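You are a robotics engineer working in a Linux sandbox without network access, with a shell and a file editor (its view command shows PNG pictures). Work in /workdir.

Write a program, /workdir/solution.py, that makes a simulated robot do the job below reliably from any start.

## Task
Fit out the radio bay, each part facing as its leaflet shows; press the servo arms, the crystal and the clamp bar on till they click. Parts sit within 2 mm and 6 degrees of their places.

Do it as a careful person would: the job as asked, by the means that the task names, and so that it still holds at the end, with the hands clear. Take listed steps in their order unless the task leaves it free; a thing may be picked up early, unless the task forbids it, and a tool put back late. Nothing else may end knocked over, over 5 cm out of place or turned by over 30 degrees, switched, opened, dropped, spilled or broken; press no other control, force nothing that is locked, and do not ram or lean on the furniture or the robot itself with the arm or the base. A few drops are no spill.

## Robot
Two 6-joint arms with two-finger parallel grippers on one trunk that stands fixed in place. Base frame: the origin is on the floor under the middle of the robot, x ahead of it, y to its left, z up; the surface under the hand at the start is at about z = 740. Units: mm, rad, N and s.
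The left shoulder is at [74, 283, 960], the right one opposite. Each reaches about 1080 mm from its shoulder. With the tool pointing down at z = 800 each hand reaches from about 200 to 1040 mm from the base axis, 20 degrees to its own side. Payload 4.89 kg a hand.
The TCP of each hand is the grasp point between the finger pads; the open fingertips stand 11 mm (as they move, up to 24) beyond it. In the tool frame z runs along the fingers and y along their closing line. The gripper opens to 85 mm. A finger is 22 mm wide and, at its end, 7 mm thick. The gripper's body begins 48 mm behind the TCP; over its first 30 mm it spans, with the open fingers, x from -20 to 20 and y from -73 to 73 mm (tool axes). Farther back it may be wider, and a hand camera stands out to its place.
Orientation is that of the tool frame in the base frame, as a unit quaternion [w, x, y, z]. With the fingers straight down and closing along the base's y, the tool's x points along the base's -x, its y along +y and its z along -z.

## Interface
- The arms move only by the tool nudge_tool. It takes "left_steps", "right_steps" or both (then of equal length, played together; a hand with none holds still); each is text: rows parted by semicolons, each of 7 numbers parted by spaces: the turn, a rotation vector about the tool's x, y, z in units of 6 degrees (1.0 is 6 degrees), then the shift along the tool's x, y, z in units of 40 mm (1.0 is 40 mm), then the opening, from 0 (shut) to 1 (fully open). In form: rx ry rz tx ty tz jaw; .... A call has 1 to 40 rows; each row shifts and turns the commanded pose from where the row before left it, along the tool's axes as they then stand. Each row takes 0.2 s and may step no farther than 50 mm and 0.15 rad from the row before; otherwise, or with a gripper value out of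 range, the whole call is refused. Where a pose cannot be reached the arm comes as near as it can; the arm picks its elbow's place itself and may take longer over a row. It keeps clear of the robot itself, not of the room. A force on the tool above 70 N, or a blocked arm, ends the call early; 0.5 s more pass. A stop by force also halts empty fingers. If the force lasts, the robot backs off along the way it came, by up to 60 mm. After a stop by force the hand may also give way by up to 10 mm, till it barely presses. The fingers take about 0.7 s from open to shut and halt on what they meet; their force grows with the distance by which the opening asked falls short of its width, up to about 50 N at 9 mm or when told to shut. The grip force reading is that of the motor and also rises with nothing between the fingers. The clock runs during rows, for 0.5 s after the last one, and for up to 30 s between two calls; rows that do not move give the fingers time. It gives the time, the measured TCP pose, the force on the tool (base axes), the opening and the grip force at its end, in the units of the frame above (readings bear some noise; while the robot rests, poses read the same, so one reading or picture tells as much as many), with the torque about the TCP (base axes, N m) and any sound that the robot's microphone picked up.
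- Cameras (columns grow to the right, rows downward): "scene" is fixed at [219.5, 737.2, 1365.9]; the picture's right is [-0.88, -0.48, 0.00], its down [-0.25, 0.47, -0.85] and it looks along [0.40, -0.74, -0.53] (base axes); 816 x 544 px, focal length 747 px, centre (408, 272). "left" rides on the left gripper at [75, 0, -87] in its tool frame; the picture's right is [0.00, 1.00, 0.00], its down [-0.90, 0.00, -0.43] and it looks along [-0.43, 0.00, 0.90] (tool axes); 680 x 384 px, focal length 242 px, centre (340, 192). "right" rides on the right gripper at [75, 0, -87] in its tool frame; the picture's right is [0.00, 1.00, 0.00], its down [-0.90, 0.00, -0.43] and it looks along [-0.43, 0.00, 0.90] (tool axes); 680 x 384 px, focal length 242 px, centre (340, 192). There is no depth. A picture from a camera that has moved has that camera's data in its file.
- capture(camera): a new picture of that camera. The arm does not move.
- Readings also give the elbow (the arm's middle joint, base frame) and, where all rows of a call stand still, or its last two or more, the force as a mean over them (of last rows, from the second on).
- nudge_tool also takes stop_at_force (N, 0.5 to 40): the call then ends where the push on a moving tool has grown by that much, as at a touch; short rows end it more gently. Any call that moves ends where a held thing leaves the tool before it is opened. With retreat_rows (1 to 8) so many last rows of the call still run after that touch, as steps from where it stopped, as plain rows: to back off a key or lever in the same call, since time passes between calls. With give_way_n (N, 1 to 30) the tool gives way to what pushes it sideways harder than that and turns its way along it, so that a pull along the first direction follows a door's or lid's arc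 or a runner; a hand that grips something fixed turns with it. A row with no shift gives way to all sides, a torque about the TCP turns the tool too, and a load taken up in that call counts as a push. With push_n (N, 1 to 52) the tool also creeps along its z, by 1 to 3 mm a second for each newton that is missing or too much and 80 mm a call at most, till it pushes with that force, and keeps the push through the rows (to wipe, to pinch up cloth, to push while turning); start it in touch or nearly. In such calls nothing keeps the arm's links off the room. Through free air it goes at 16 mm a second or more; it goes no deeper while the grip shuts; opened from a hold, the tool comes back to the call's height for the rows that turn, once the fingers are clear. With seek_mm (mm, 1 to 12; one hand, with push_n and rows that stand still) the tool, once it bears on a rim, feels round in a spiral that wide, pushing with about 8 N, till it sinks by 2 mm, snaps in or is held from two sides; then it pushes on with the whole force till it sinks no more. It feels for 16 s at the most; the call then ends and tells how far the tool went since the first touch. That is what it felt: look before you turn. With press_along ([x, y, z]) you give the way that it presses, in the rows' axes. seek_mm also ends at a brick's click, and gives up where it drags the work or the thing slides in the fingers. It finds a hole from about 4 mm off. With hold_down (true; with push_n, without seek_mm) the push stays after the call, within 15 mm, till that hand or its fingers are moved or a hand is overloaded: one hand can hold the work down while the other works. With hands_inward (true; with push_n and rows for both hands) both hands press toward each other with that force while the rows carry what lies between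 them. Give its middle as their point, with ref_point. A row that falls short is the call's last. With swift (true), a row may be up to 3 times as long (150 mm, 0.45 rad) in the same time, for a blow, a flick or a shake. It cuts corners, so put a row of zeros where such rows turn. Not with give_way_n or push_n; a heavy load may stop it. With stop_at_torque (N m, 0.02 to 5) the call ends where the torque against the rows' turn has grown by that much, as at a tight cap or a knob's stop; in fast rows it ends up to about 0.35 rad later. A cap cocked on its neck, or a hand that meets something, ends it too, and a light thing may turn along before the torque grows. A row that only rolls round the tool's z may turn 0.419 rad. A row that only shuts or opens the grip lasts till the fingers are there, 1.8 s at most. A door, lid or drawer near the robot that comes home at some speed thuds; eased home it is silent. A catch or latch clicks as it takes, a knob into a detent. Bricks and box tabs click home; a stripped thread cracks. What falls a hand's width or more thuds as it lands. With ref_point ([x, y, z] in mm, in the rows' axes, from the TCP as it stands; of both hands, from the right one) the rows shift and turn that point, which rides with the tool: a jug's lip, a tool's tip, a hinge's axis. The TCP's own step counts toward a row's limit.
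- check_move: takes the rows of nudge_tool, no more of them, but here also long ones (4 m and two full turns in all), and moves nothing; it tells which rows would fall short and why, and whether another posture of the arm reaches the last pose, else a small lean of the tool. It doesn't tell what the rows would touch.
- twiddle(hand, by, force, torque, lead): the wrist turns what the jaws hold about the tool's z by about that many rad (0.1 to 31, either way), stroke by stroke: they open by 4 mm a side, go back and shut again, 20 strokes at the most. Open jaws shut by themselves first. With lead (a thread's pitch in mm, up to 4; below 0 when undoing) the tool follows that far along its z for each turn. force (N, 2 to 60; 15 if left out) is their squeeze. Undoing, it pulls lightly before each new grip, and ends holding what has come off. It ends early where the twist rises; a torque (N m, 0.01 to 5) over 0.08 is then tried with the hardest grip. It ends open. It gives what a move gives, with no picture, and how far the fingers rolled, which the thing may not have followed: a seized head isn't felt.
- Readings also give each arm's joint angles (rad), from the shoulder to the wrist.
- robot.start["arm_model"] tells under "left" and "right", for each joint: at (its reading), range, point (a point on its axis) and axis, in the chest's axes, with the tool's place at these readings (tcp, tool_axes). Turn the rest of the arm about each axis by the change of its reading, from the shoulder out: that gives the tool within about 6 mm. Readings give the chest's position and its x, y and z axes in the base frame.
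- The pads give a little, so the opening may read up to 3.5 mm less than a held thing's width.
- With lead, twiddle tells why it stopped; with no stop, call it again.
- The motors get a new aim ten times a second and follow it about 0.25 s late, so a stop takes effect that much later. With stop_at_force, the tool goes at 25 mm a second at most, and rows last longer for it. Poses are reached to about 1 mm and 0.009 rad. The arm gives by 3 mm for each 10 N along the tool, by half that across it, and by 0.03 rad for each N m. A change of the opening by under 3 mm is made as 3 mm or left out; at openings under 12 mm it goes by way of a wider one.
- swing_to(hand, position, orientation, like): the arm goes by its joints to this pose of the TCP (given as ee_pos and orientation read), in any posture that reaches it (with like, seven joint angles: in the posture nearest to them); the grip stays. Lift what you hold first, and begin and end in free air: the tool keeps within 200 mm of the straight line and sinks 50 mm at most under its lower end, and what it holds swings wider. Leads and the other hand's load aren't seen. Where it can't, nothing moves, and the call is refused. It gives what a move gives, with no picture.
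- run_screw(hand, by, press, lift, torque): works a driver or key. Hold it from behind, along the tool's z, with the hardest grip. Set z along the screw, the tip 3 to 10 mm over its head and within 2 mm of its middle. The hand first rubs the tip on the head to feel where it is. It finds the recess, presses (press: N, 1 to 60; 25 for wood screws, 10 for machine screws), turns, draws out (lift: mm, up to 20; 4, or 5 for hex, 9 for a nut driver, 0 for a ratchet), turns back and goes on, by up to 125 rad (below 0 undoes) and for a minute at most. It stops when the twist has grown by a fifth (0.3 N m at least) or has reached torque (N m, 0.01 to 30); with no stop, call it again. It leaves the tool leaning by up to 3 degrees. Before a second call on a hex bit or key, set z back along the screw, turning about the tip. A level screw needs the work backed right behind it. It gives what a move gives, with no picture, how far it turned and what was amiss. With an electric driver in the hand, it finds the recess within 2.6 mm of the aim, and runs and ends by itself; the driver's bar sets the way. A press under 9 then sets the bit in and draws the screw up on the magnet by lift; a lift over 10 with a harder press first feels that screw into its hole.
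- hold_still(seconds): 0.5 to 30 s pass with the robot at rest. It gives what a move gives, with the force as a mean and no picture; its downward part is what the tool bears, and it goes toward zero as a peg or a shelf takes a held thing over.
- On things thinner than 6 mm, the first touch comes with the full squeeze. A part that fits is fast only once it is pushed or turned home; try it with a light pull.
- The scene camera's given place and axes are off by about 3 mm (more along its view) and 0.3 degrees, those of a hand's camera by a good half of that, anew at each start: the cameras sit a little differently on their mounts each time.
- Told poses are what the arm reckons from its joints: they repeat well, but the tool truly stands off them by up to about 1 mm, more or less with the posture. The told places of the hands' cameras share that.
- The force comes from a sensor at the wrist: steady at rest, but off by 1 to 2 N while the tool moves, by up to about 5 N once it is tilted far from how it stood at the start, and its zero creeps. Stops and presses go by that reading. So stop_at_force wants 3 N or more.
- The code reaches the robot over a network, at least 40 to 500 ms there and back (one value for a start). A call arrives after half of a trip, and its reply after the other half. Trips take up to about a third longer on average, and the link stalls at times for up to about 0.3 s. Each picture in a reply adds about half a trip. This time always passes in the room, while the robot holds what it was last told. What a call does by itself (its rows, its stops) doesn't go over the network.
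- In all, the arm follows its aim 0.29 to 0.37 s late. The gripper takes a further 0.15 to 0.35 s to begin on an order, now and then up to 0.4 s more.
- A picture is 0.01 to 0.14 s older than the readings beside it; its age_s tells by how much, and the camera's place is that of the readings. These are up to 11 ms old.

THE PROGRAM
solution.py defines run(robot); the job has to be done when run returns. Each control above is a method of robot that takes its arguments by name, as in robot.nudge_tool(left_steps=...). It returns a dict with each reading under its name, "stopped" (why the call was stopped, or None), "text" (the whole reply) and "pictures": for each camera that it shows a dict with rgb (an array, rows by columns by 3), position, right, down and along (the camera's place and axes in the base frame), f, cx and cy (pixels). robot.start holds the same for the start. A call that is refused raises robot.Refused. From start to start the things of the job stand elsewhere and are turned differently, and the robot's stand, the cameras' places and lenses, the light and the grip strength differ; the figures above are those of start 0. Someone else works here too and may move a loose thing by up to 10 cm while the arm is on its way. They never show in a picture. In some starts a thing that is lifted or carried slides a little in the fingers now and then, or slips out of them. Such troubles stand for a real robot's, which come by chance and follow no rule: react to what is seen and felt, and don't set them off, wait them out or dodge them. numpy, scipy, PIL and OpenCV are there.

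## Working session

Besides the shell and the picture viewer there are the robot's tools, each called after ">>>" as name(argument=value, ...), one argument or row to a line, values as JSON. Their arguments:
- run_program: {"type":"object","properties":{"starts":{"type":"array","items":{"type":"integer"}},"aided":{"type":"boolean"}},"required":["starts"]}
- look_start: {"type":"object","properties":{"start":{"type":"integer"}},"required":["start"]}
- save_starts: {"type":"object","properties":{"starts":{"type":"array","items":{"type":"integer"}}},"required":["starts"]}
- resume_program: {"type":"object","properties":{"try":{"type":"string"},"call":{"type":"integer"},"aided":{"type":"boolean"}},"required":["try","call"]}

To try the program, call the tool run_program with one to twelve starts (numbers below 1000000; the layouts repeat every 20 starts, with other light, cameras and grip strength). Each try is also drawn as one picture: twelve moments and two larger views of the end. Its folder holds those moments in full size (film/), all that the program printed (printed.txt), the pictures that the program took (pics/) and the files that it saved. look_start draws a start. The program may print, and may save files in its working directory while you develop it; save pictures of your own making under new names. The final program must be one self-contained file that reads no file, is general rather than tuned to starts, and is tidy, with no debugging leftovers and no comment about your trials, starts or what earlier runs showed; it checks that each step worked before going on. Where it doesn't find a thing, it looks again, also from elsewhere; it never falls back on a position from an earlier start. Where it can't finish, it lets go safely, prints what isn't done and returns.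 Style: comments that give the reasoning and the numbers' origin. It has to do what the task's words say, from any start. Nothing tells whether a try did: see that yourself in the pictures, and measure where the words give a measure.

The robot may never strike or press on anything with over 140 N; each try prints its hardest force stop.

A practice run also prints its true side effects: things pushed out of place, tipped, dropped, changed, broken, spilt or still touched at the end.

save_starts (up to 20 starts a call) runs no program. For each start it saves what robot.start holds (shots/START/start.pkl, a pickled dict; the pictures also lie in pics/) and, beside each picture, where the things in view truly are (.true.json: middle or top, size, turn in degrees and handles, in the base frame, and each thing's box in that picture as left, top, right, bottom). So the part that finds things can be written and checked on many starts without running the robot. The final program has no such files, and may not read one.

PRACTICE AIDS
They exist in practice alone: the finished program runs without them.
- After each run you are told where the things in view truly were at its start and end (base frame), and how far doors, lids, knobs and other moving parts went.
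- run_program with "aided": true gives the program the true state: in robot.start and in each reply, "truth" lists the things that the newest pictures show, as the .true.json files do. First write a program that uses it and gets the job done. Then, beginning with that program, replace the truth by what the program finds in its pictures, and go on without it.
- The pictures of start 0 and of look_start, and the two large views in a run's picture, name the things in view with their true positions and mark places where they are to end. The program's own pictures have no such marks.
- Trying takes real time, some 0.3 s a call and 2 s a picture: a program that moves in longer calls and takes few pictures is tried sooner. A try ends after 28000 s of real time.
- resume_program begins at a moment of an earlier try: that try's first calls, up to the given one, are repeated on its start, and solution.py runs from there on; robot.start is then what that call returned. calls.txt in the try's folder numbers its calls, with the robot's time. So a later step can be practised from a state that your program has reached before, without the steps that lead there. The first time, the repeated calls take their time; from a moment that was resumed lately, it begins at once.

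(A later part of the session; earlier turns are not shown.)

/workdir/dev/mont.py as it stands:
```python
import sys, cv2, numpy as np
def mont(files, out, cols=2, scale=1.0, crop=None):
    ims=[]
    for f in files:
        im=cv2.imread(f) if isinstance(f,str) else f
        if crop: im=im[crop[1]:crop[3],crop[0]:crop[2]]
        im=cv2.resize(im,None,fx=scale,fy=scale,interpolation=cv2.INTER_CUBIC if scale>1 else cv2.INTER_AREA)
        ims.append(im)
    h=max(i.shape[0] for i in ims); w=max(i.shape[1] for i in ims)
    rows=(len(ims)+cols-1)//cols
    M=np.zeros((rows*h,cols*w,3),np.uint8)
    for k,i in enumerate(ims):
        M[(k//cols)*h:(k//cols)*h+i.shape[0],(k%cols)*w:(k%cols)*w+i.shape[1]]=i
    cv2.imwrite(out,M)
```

View /workdir/dev/m1.png

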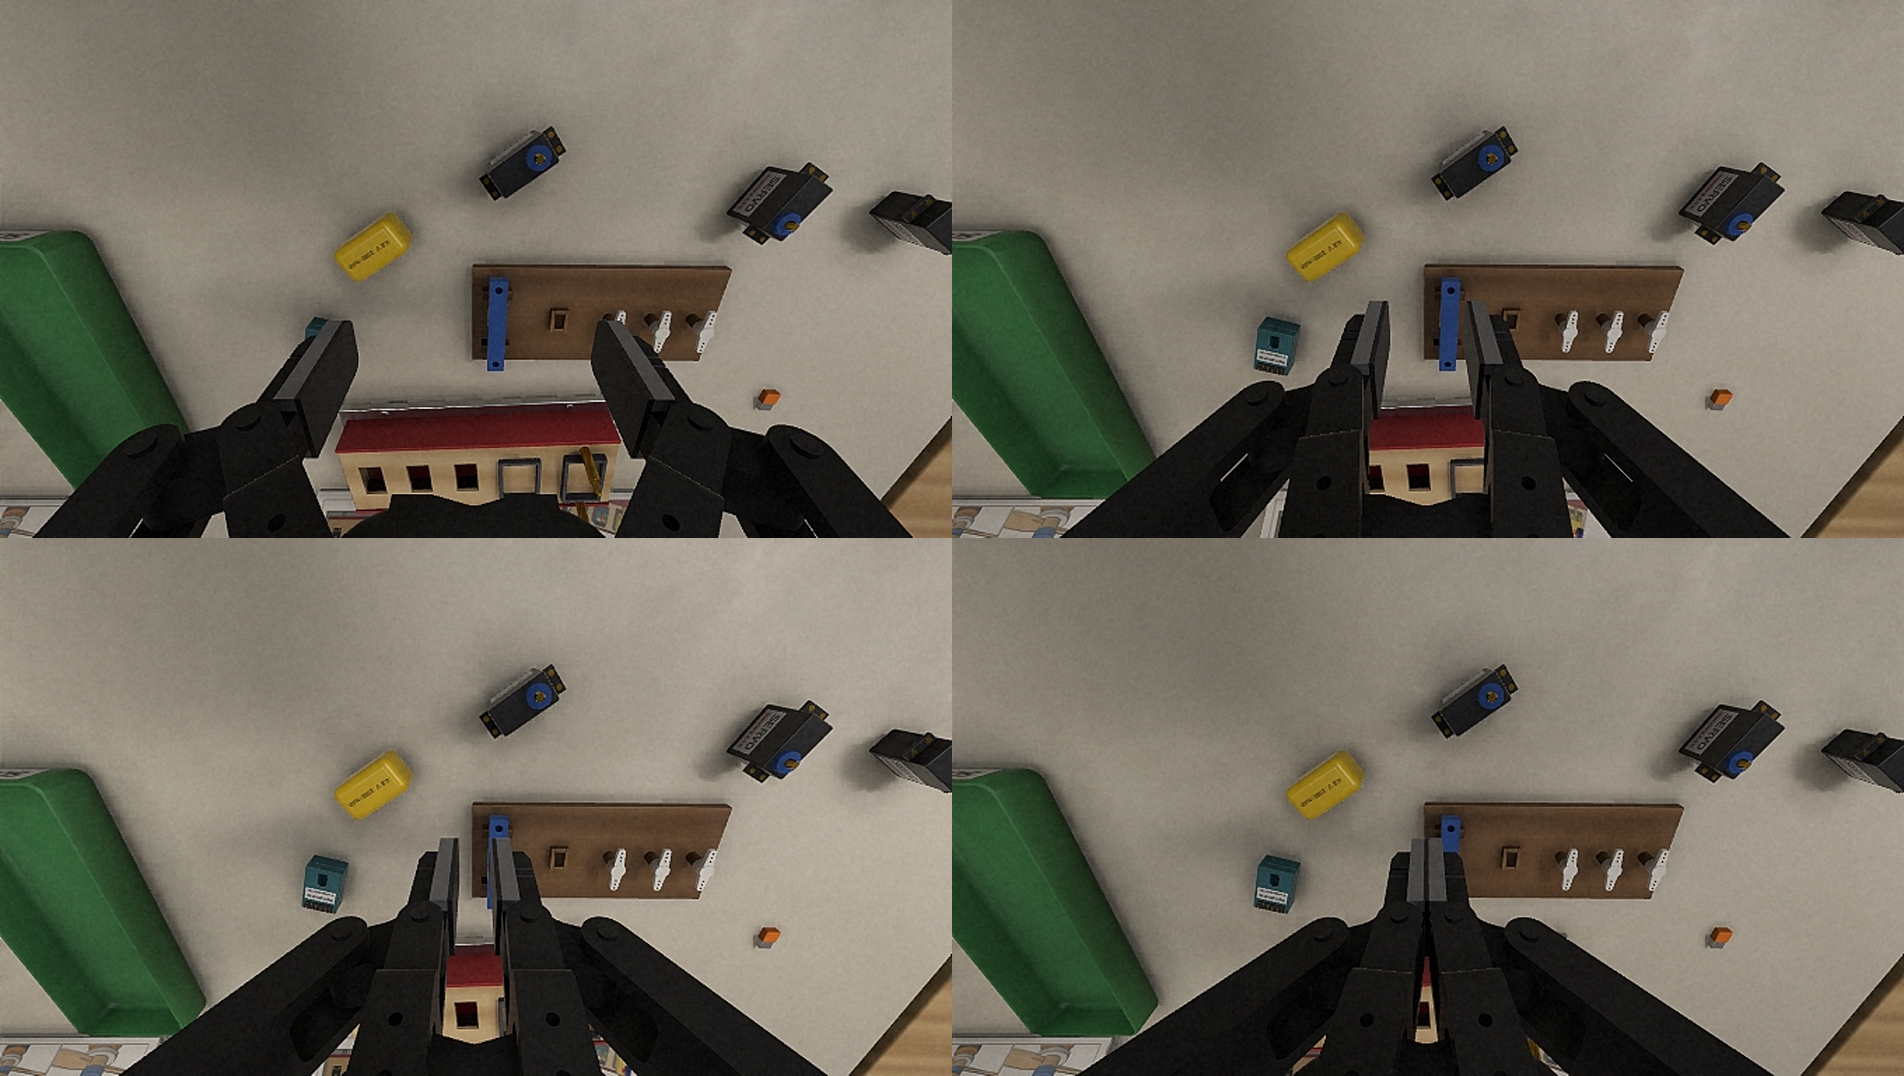

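```bash
cd /workdir; python3 -c "
import sys,glob,cv2,pickle; sys.path.insert(0,'dev')
from mont import *; from base0 import *
np.set_printoptions(precision=2,suppress=True)
ims=[]
for i in range(20):
    d=pickle.load(open(f'shots/{i}/start.pkl','rb'))
    s=''
    for side in ('left','right'):
        c=d['pictures'][side]; A=np.array(d['arm_model'][side]['tool_axes']).T
        Rc=np.array([c['right'],c['down'],c['along']]).T
        N=np.array([[0,1,0],[-.9025,0,-.4307],[-.4307,0,.9025]]).T
        s+='  %s %s'%(A.T@(c['position']-d[side+'_ee_pos']),np.degrees(Rot.from_matrix(N.T@A.T@Rc).as_rotvec()))
    print(i,s)
    if i<10:
        im=d['pictures']['left']['rgb'][:,:,::-1]
        ims.append(np.hstack([im[220:290,205:265],im[220:290,415:475]]))
mont(ims,'dev/m1.png',4,4)
mont([f'shots/{i}/pics/000_{s}.png' for i in range(3,9) for s in ('left','right')],'dev/m2.png',3,0.92)
"
```

```text
0   [ 74.29  -1.16 -86.98] [-0.01 -0.   -0.01]  [ 74.96  -0.71 -86.35] [-0.01 -0.   -0.01]
1   [ 73.75   0.79 -87.04] [ 0.03 -0.12 -0.05]  [ 74.71  -0.12 -86.37] [ 0.01 -0.11 -0.08]
2   [ 75.95  -0.26 -87.05] [ 0.02 -0.04 -0.08]  [ 75.62  -0.1  -86.58] [ 0.03 -0.06 -0.07]
3   [ 74.06   0.16 -87.15] [0.01 0.05 0.02]  [ 74.93   0.02 -86.67] [-0.02  0.07  0.01]
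4   [ 74.36   0.32 -87.14] [ 0.02 -0.04  0.01]  [ 74.84   0.01 -86.86] [ 0.01 -0.06  0.02]
5   [ 75.01  -1.53 -87.19] [ 0.03 -0.    0.11]  [ 75.51  -0.44 -86.29] [ 0.04 -0.    0.09]
6   [ 76.17  -0.36 -86.93] [ 0.14 -0.04 -0.04]  [ 75.39  -0.08 -86.32] [ 0.13 -0.05 -0.04]
7   [ 74.63  -1.32 -86.88] [0.03 0.03 0.04]  [ 75.21  -0.49 -86.48] [0.05 0.02 0.04]
8   [ 75.16   0.99 -87.22] [ 0.    0.13 -0.05]  [ 75.01   0.2  -86.58] [ 0.01  0.11 -0.07]
9   [ 73.87  -0.1  -86.92] [ 0.   -0.01  0.02]  [ 74.63   0.01 -86.56] [-0.01 -0.01 -0.01]
10   [ 75.9   -0.41 -87.09] [-0.04  0.03 -0.01]  [ 75.3    0.08 -86.7 ] [-0.04  0.03 -0.01]
11   [ 75.71   0.51 -87.17] [-0.07 -0.05  0.02]  [ 74.99   0.21 -86.61] [-0.06 -0.04  0.03]
12   [ 74.88   1.31 -87.31] [ 0.01  0.07 -0.06]  [ 75.     0.24 -86.5 ] [ 0.01  0.05 -0.05]
13   [ 74.35  -0.54 -87.34] [ 0.03 -0.08 -0.06]  [ 74.79  -0.12 -86.71] [ 0.04 -0.09 -0.05]
14   [ 75.43   0.78 -86.98] [ 0.   -0.07  0.05]  [ 75.21   0.59 -86.79] [-0.   -0.08  0.05]
15   [ 74.39  -1.   -86.81] [-0.02  0.03 -0.01]  [ 75.28  -0.72 -86.42] [0.02 0.04 0.  ]
16   [ 75.42  -0.67 -87.08] [ 0.08  0.03 -0.  ]  [ 75.31  -0.03 -86.59] [0.05 0.03 0.01]
17   [ 75.05  -1.07 -87.23] [ 0.25 -0.09 -0.02]  [ 75.43  -0.36 -86.86] [ 0.25 -0.09 -0.02]
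18   [ 75.51   1.32 -87.09] [-0.    0.07  0.11]  [ 75.1    0.43 -86.2 ] [-0.    0.07  0.13]
19   [ 75.83  -0.52 -86.94] [ 0.05  0.07 -0.09]  [ 75.13   0.08 -86.57] [ 0.05  0.06 -0.07]
```

View /workdir/dev/m1.png

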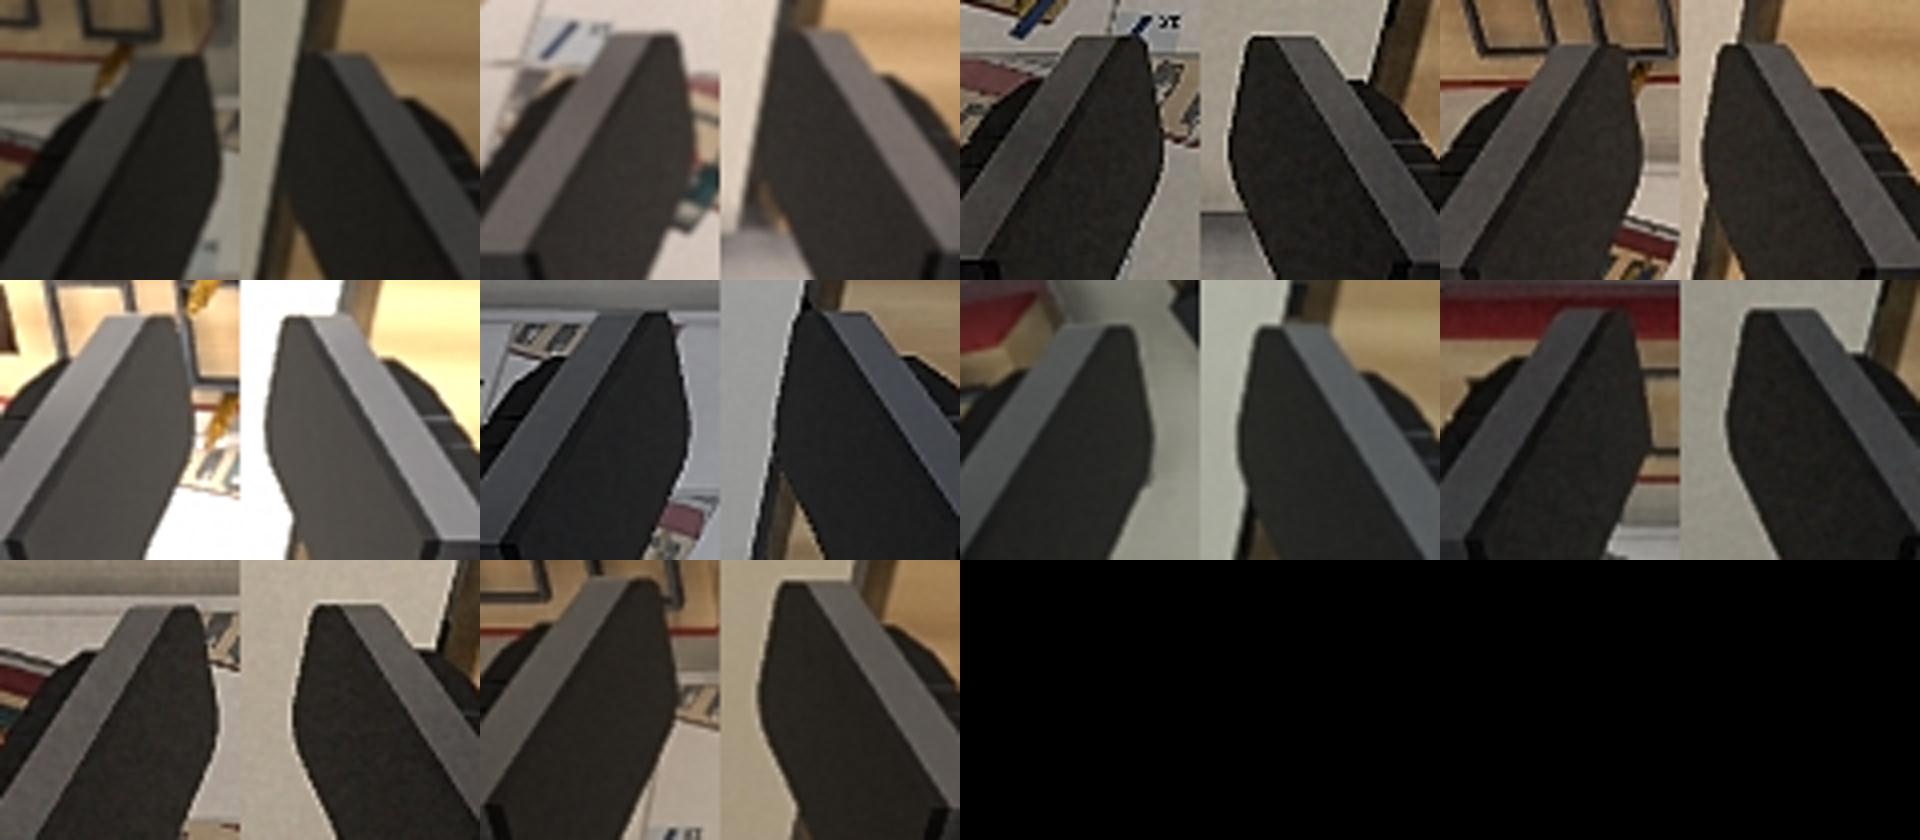

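View /workdir/dev/m2.png

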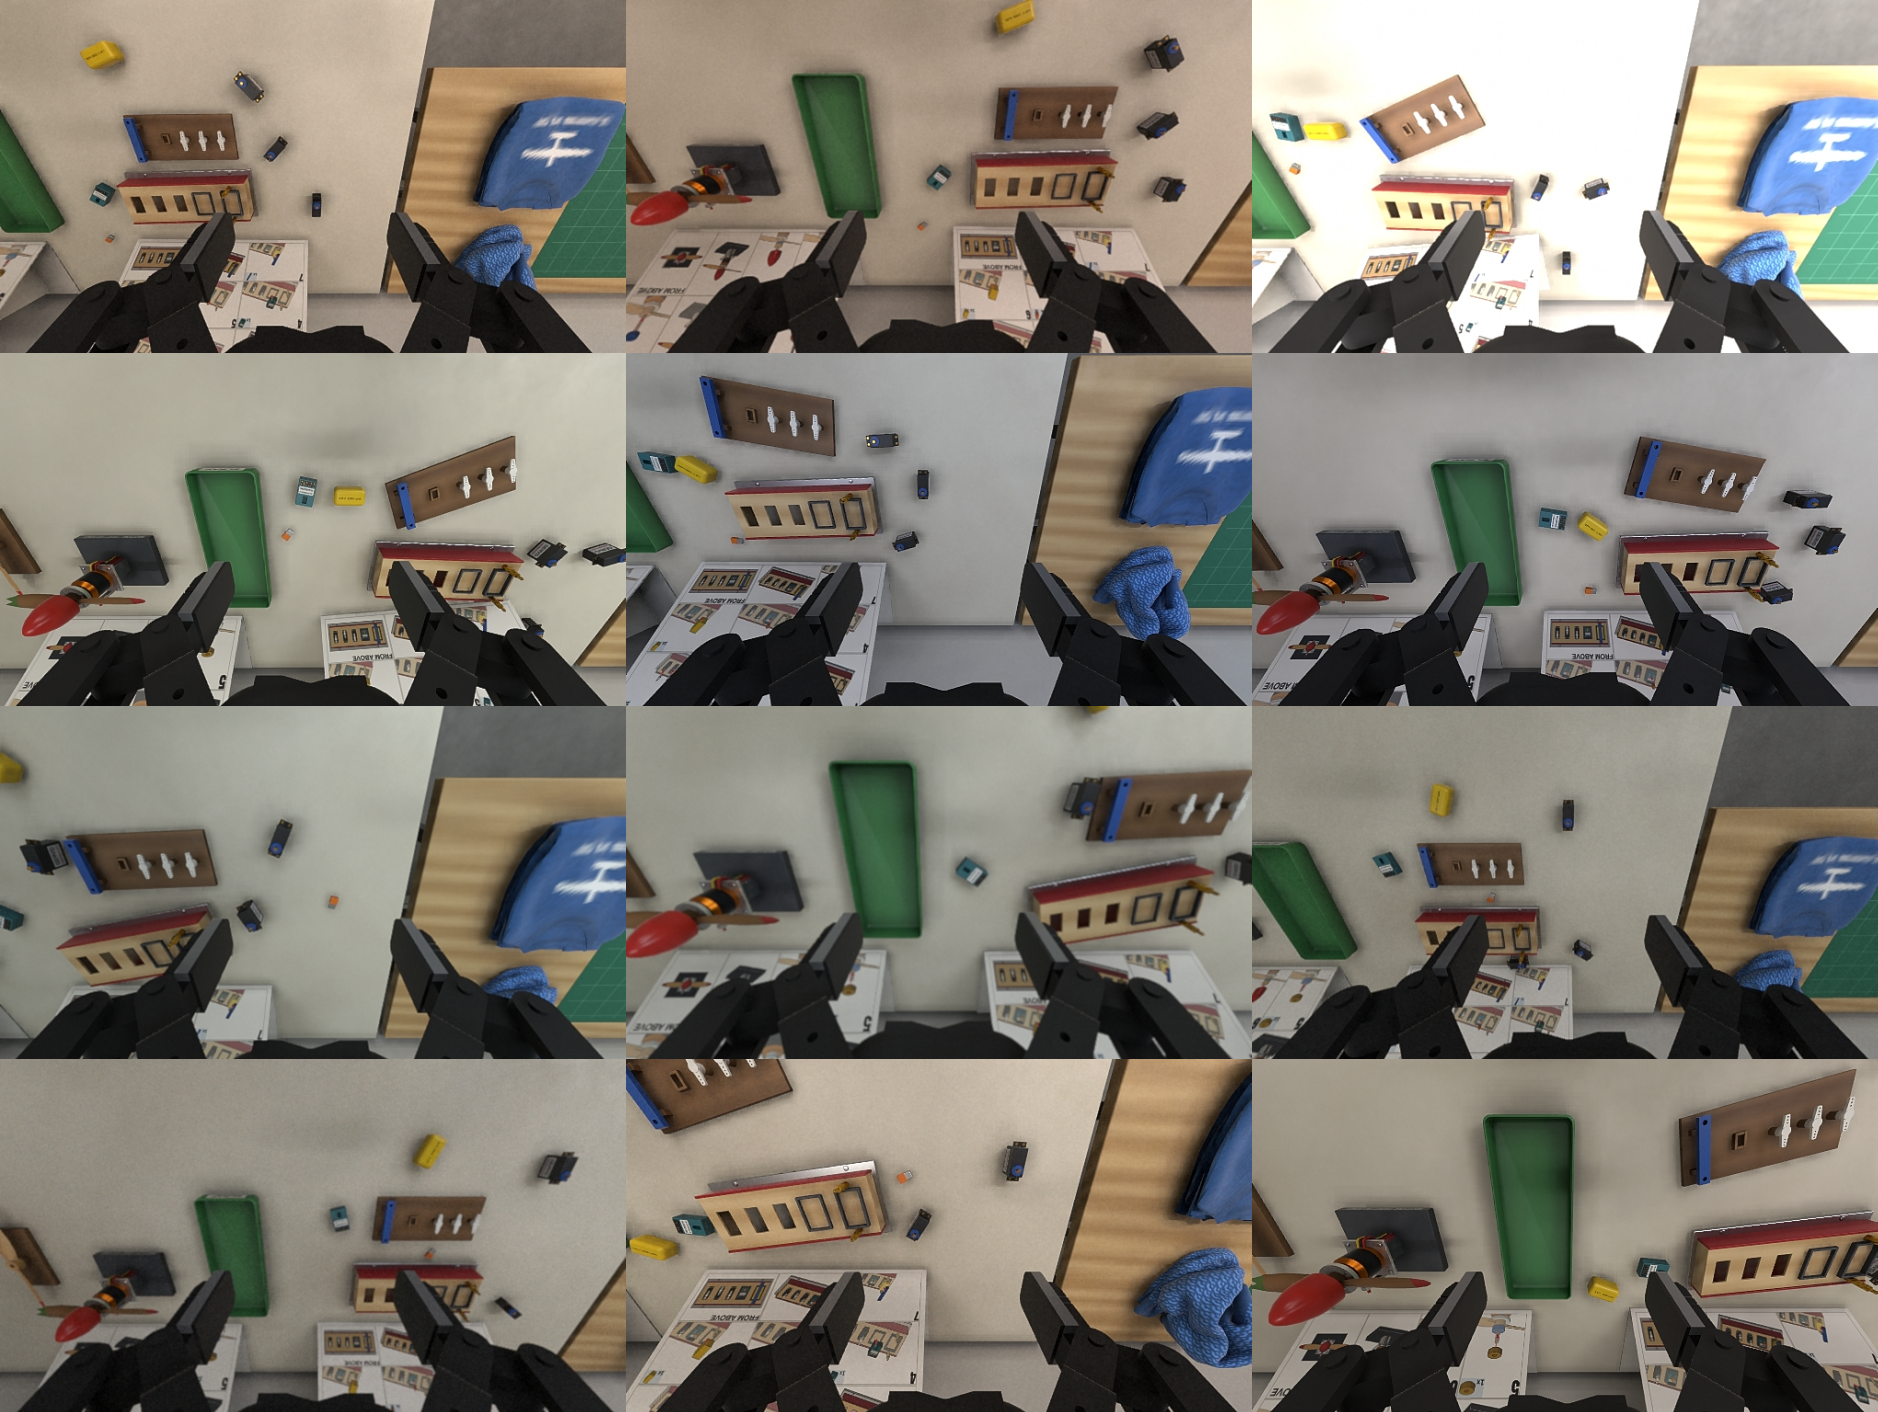

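```bash
cd /workdir; cat > dev/base1.py <<'E'
import numpy as np, pickle, time
from scipy.spatial.transform import Rotation as Rot
def R_of(q): return Rot.from_quat([q[1],q[2],q[3],q[0]]).as_matrix()
def Rz(a): return Rot.from_rotvec([0,0,np.radians(a)]).as_matrix()
def Ry(a): return Rot.from_rotvec([0,np.radians(a),0]).as_matrix()
DOWN=np.diag([-1.,1,-1])
class Arm:
    def __init__(s,robot,side):
        s.r=robot; s.side=side; s.take(robot.start); s.jaw=1.0
    def take(s,o):
        s.p=np.array(o[s.side+'_ee_pos']); s.R=R_of(o[s.side+'_orientation']); s.o=o
    def go(s,p,R,jaw=None,still=3,**kw):
        if jaw is not None: s.jaw=jaw
        p=np.array(p,float)
        rv=Rot.from_matrix(s.R.T@R).as_rotvec()
        n=int(max(1,np.ceil(np.linalg.norm(p-s.p)/40),np.ceil(np.linalg.norm(rv)/0.14)))
        rows=[];Rc=s.R
        for i in range(n):
            t=Rc.T@(p-s.p)/n
            rows.append(' '.join('%.5f'%v for v in [*(rv/n/np.radians(6)),*(t/40),s.jaw]))
            Rc=Rc@Rot.from_rotvec(rv/n).as_matrix()
        rows+=['0 0 0 0 0 0 %.4f'%s.jaw]*still
        o=s.r.nudge_tool(**{s.side+'_steps':';'.join(rows)},**kw)
        s.p=p; s.R=R; s.o=o
        if o['stopped']: s.take(o); print(o['stopped'])
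        return o
E
cp dev/base1.py solution.py; cat >> solution.py <<'E'
def run(robot):
    L=Arm(robot,'left'); Rr=Arm(robot,'right')
    T={}
    for t in robot.start['truth']: T.setdefault(t['name'],[]).append(t)
    o=Rr.go([450,-450,1050],DOWN)
    log=[]
    def look(name,tgt,yaw,d,pitch=0):
        R=Rz(yaw)@Ry(pitch)@DOWN
        al=R@np.array([-0.43,0,0.9]); cam=np.array(tgt)-al*d
        p=cam-R@np.array([75,0,-87])
        o=L.go(p,R)
        c=robot.capture(camera='left')
        log.append((name,o,c))
    L.go([400,250,1000],DOWN)
    for j in (1,.7,.5,.35,.25,.15,0,1):
        L.go(L.p,DOWN,j,0); o=L.go(L.p,DOWN,j,1); log.append(('jaw',o,robot.capture(camera='left')))
    b=np.array(T['radio bay'][0]['centre'])
    for yaw in (-90,-45,0,45,90,150):
        look('bay',b,yaw,230)
        for dy in (95,0,-70):
            look('bay',b+[0,dy,10],yaw,165 if dy>50 else 140)
    look('bay',b+[0,60,0],60,230)
    look('bay',b+[0,90,0],0,175,-35)
    look('bay',b+[0,-60,0],0,175,-35)
    L.go([560,100,900],DOWN)
    for name in ('standard servo','radio receiver','receiver pack','receiver crystal','clamp bar','servo arm'):
        t=T[name][0]; c=np.array(t['centre']); c[2]=t['foot_top_z'][1]
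        y0=(t['yaw']+45)%90-45
        L.go([c[0],c[1],850],DOWN)
        for yaw,pitch in ((y0,0),(y0,25),(y0,-35),(y0+45,-15),(y0+90,-35),(y0+90,0),(y0,0),(y0-90,0),(y0-90,-35)):
            look(name,c,yaw,{0:122,25:135,-35:150,-15:135}[pitch],pitch)
        L.go([c[0],c[1],850],DOWN)
    t=T['small parts board'][0]; c=np.array(t['centre'])
    for yaw in (-90,0,90):
        look('board',c,yaw,200)
        look('board',c+[0,-20,0],yaw,145)
        look('board',c+[0,-20,0],yaw,170,-35)
    pickle.dump(log,open('log.pkl','wb'))
E
```

```text
(no output)
```

>>> run_program(
  starts=[2],
  aided=true,
)

```text
start 2: the program ran to its end; ended at 336 s after 219 calls; force stops 0; side effects: none; picture: runs/005_start2/film.png
truly, at the start (base frame, mm): radio bay middle [695.0, -6.0, 781.0], turned -87.0 degrees; standard servo middle [434.0, 195.0, 762.0], turned -119.0 degrees; standard servo middle [409.0, 19.0, 762.0], turned 36.0 degrees; standard servo middle [448.0, 306.0, 762.0], turned -32.0 degrees; radio receiver middle [566.0, -142.0, 750.0], turned -107.0 degrees; receiver pack middle [469.0, -85.0, 754.0], turned -146.0 degrees; servo arm middle [536.0, 172.0, 765.0], turned -90.0 degrees; servo arm middle [536.0, 137.0, 765.0], turned -90.0 degrees; servo arm middle [536.0, 102.0, 765.0], turned -90.0 degrees; receiver crystal middle [635.0, 277.0, 743.0], turned -2.0 degrees; clamp bar middle [535.0, 7.0, 762.0], turned -90.0 degrees; leaflet middle [874.0, 19.0, 873.0], turned -90.0 degrees; small parts board middle [536.0, 90.0, 752.0], turned -90.0 degrees; green scrap tray middle [600.0, -360.0, 757.0], turned -90.0 degrees
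truly, at the end (base frame, mm): radio bay middle [695.0, -6.0, 781.0], turned -87.0 degrees; standard servo middle [434.0, 195.0, 762.0], turned -119.0 degrees; standard servo middle [409.0, 19.0, 762.0], turned 36.0 degrees; standard servo middle [448.0, 306.0, 762.0], turned -32.0 degrees; radio receiver middle [566.0, -142.0, 750.0], turned -107.0 degrees; receiver pack middle [469.0, -85.0, 754.0], turned -146.0 degrees; servo arm middle [536.0, 172.0, 765.0], turned -90.0 degrees; servo arm middle [536.0, 137.0, 765.0], turned -90.0 degrees; servo arm middle [536.0, 102.0, 765.0], turned -90.0 degrees; receiver crystal middle [635.0, 277.0, 743.0], turned -2.0 degrees; clamp bar middle [535.0, 7.0, 762.0], turned -90.0 degrees; small parts board middle [536.0, 90.0, 752.0], turned -90.0 degrees; spinner cone middle [640.0, -590.0, 894.0], turned -90.0 degrees; broken propeller middle [640.0, -583.0, 859.0], turned -90.0 degrees; drive plate middle [640.0, -590.0, 850.0], turned -90.0 degrees; leaflet middle [874.0, 19.0, 873.0], turned -90.0 degrees
```

```bash
cd /workdir; python3 -c "
import sys,glob,cv2,pickle; sys.path.insert(0,'dev')
from mont import *; from base1 import *; from rect import *
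np.set_printoptions(precision=2,suppress=True)
log=pickle.load(open('runs/005_start2/log.pkl','rb'))
N=np.array([[0,1,0],[-.9025,0,-.4307],[-.4307,0,.9025]]).T
for n,o,c in log[::5]:
    c=c['pictures']['left']; A=R_of(o['left_orientation'])
    Rc=np.array([c['right'],c['down'],c['along']]).T
    print(n,(Rc@N.T).T@(c['position']-o['left_ee_pos']),np.degrees(Rot.from_matrix(N.T@A.T@Rc).as_rotvec()))
def get(name): return [c['pictures']['left'] for n,o,c in log if n==name]
ims=[c['rgb'][::-1,::-1,::-1] for c in (get('standard servo')[4],get('radio receiver')[4],get('receiver crystal')[4],get('servo arm')[4],get('board')[2],get('bay')[-2])]
mont(ims,'dev/m1.png',3,4.5,(270,120,410,290))
"
```

```text
jaw [ 76.02  -0.51 -86.8 ] [ 0.08 -0.08 -0.07]
jaw [ 76.    -0.33 -87.12] [ 0.06 -0.08 -0.06]
bay [ 74.99  -1.36 -87.4 ] [-0.08 -0.03 -0.06]
bay [ 75.75  -0.8  -87.13] [ 0.02 -0.04 -0.  ]
bay [ 76.31   0.46 -87.01] [ 0.1  -0.02 -0.02]
bay [ 75.58   0.84 -87.14] [ 0.12 -0.02 -0.02]
bay [ 74.63   0.61 -87.09] [ 0.05 -0.    0.05]
standard servo [ 75.7   -0.88 -87.1 ] [ 0.11  0.05 -0.11]
standard servo [ 76.22   1.07 -87.  ] [ 0.06 -0.04  0.02]
radio receiver [ 75.84  -0.71 -86.7 ] [ 0.02 -0.08 -0.04]
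radio receiver [ 76.02  -0.71 -86.9 ] [-0.01 -0.03 -0.06]
receiver pack [ 75.99   0.8  -87.49] [ 0.1   0.02 -0.13]
receiver pack [ 75.17  -0.92 -87.41] [ 0.02  0.04 -0.01]
receiver crystal [ 76.17   0.45 -87.16] [ 0.06  0.01 -0.11]
receiver crystal [ 74.8   -1.04 -86.96] [-0.04 -0.01 -0.01]
clamp bar [ 75.4    1.1  -87.29] [ 0.13  0.11 -0.02]
servo arm [ 76.49  -0.45 -87.17] [ 0.01 -0.08 -0.09]
servo arm [ 75.63   0.96 -87.22] [ 0.06 -0.04 -0.01]
board [ 74.72  -1.2  -87.08] [-0.15  0.02 -0.08]
board [ 75.71   0.99 -86.88] [ 0.1   0.02 -0.02]
```

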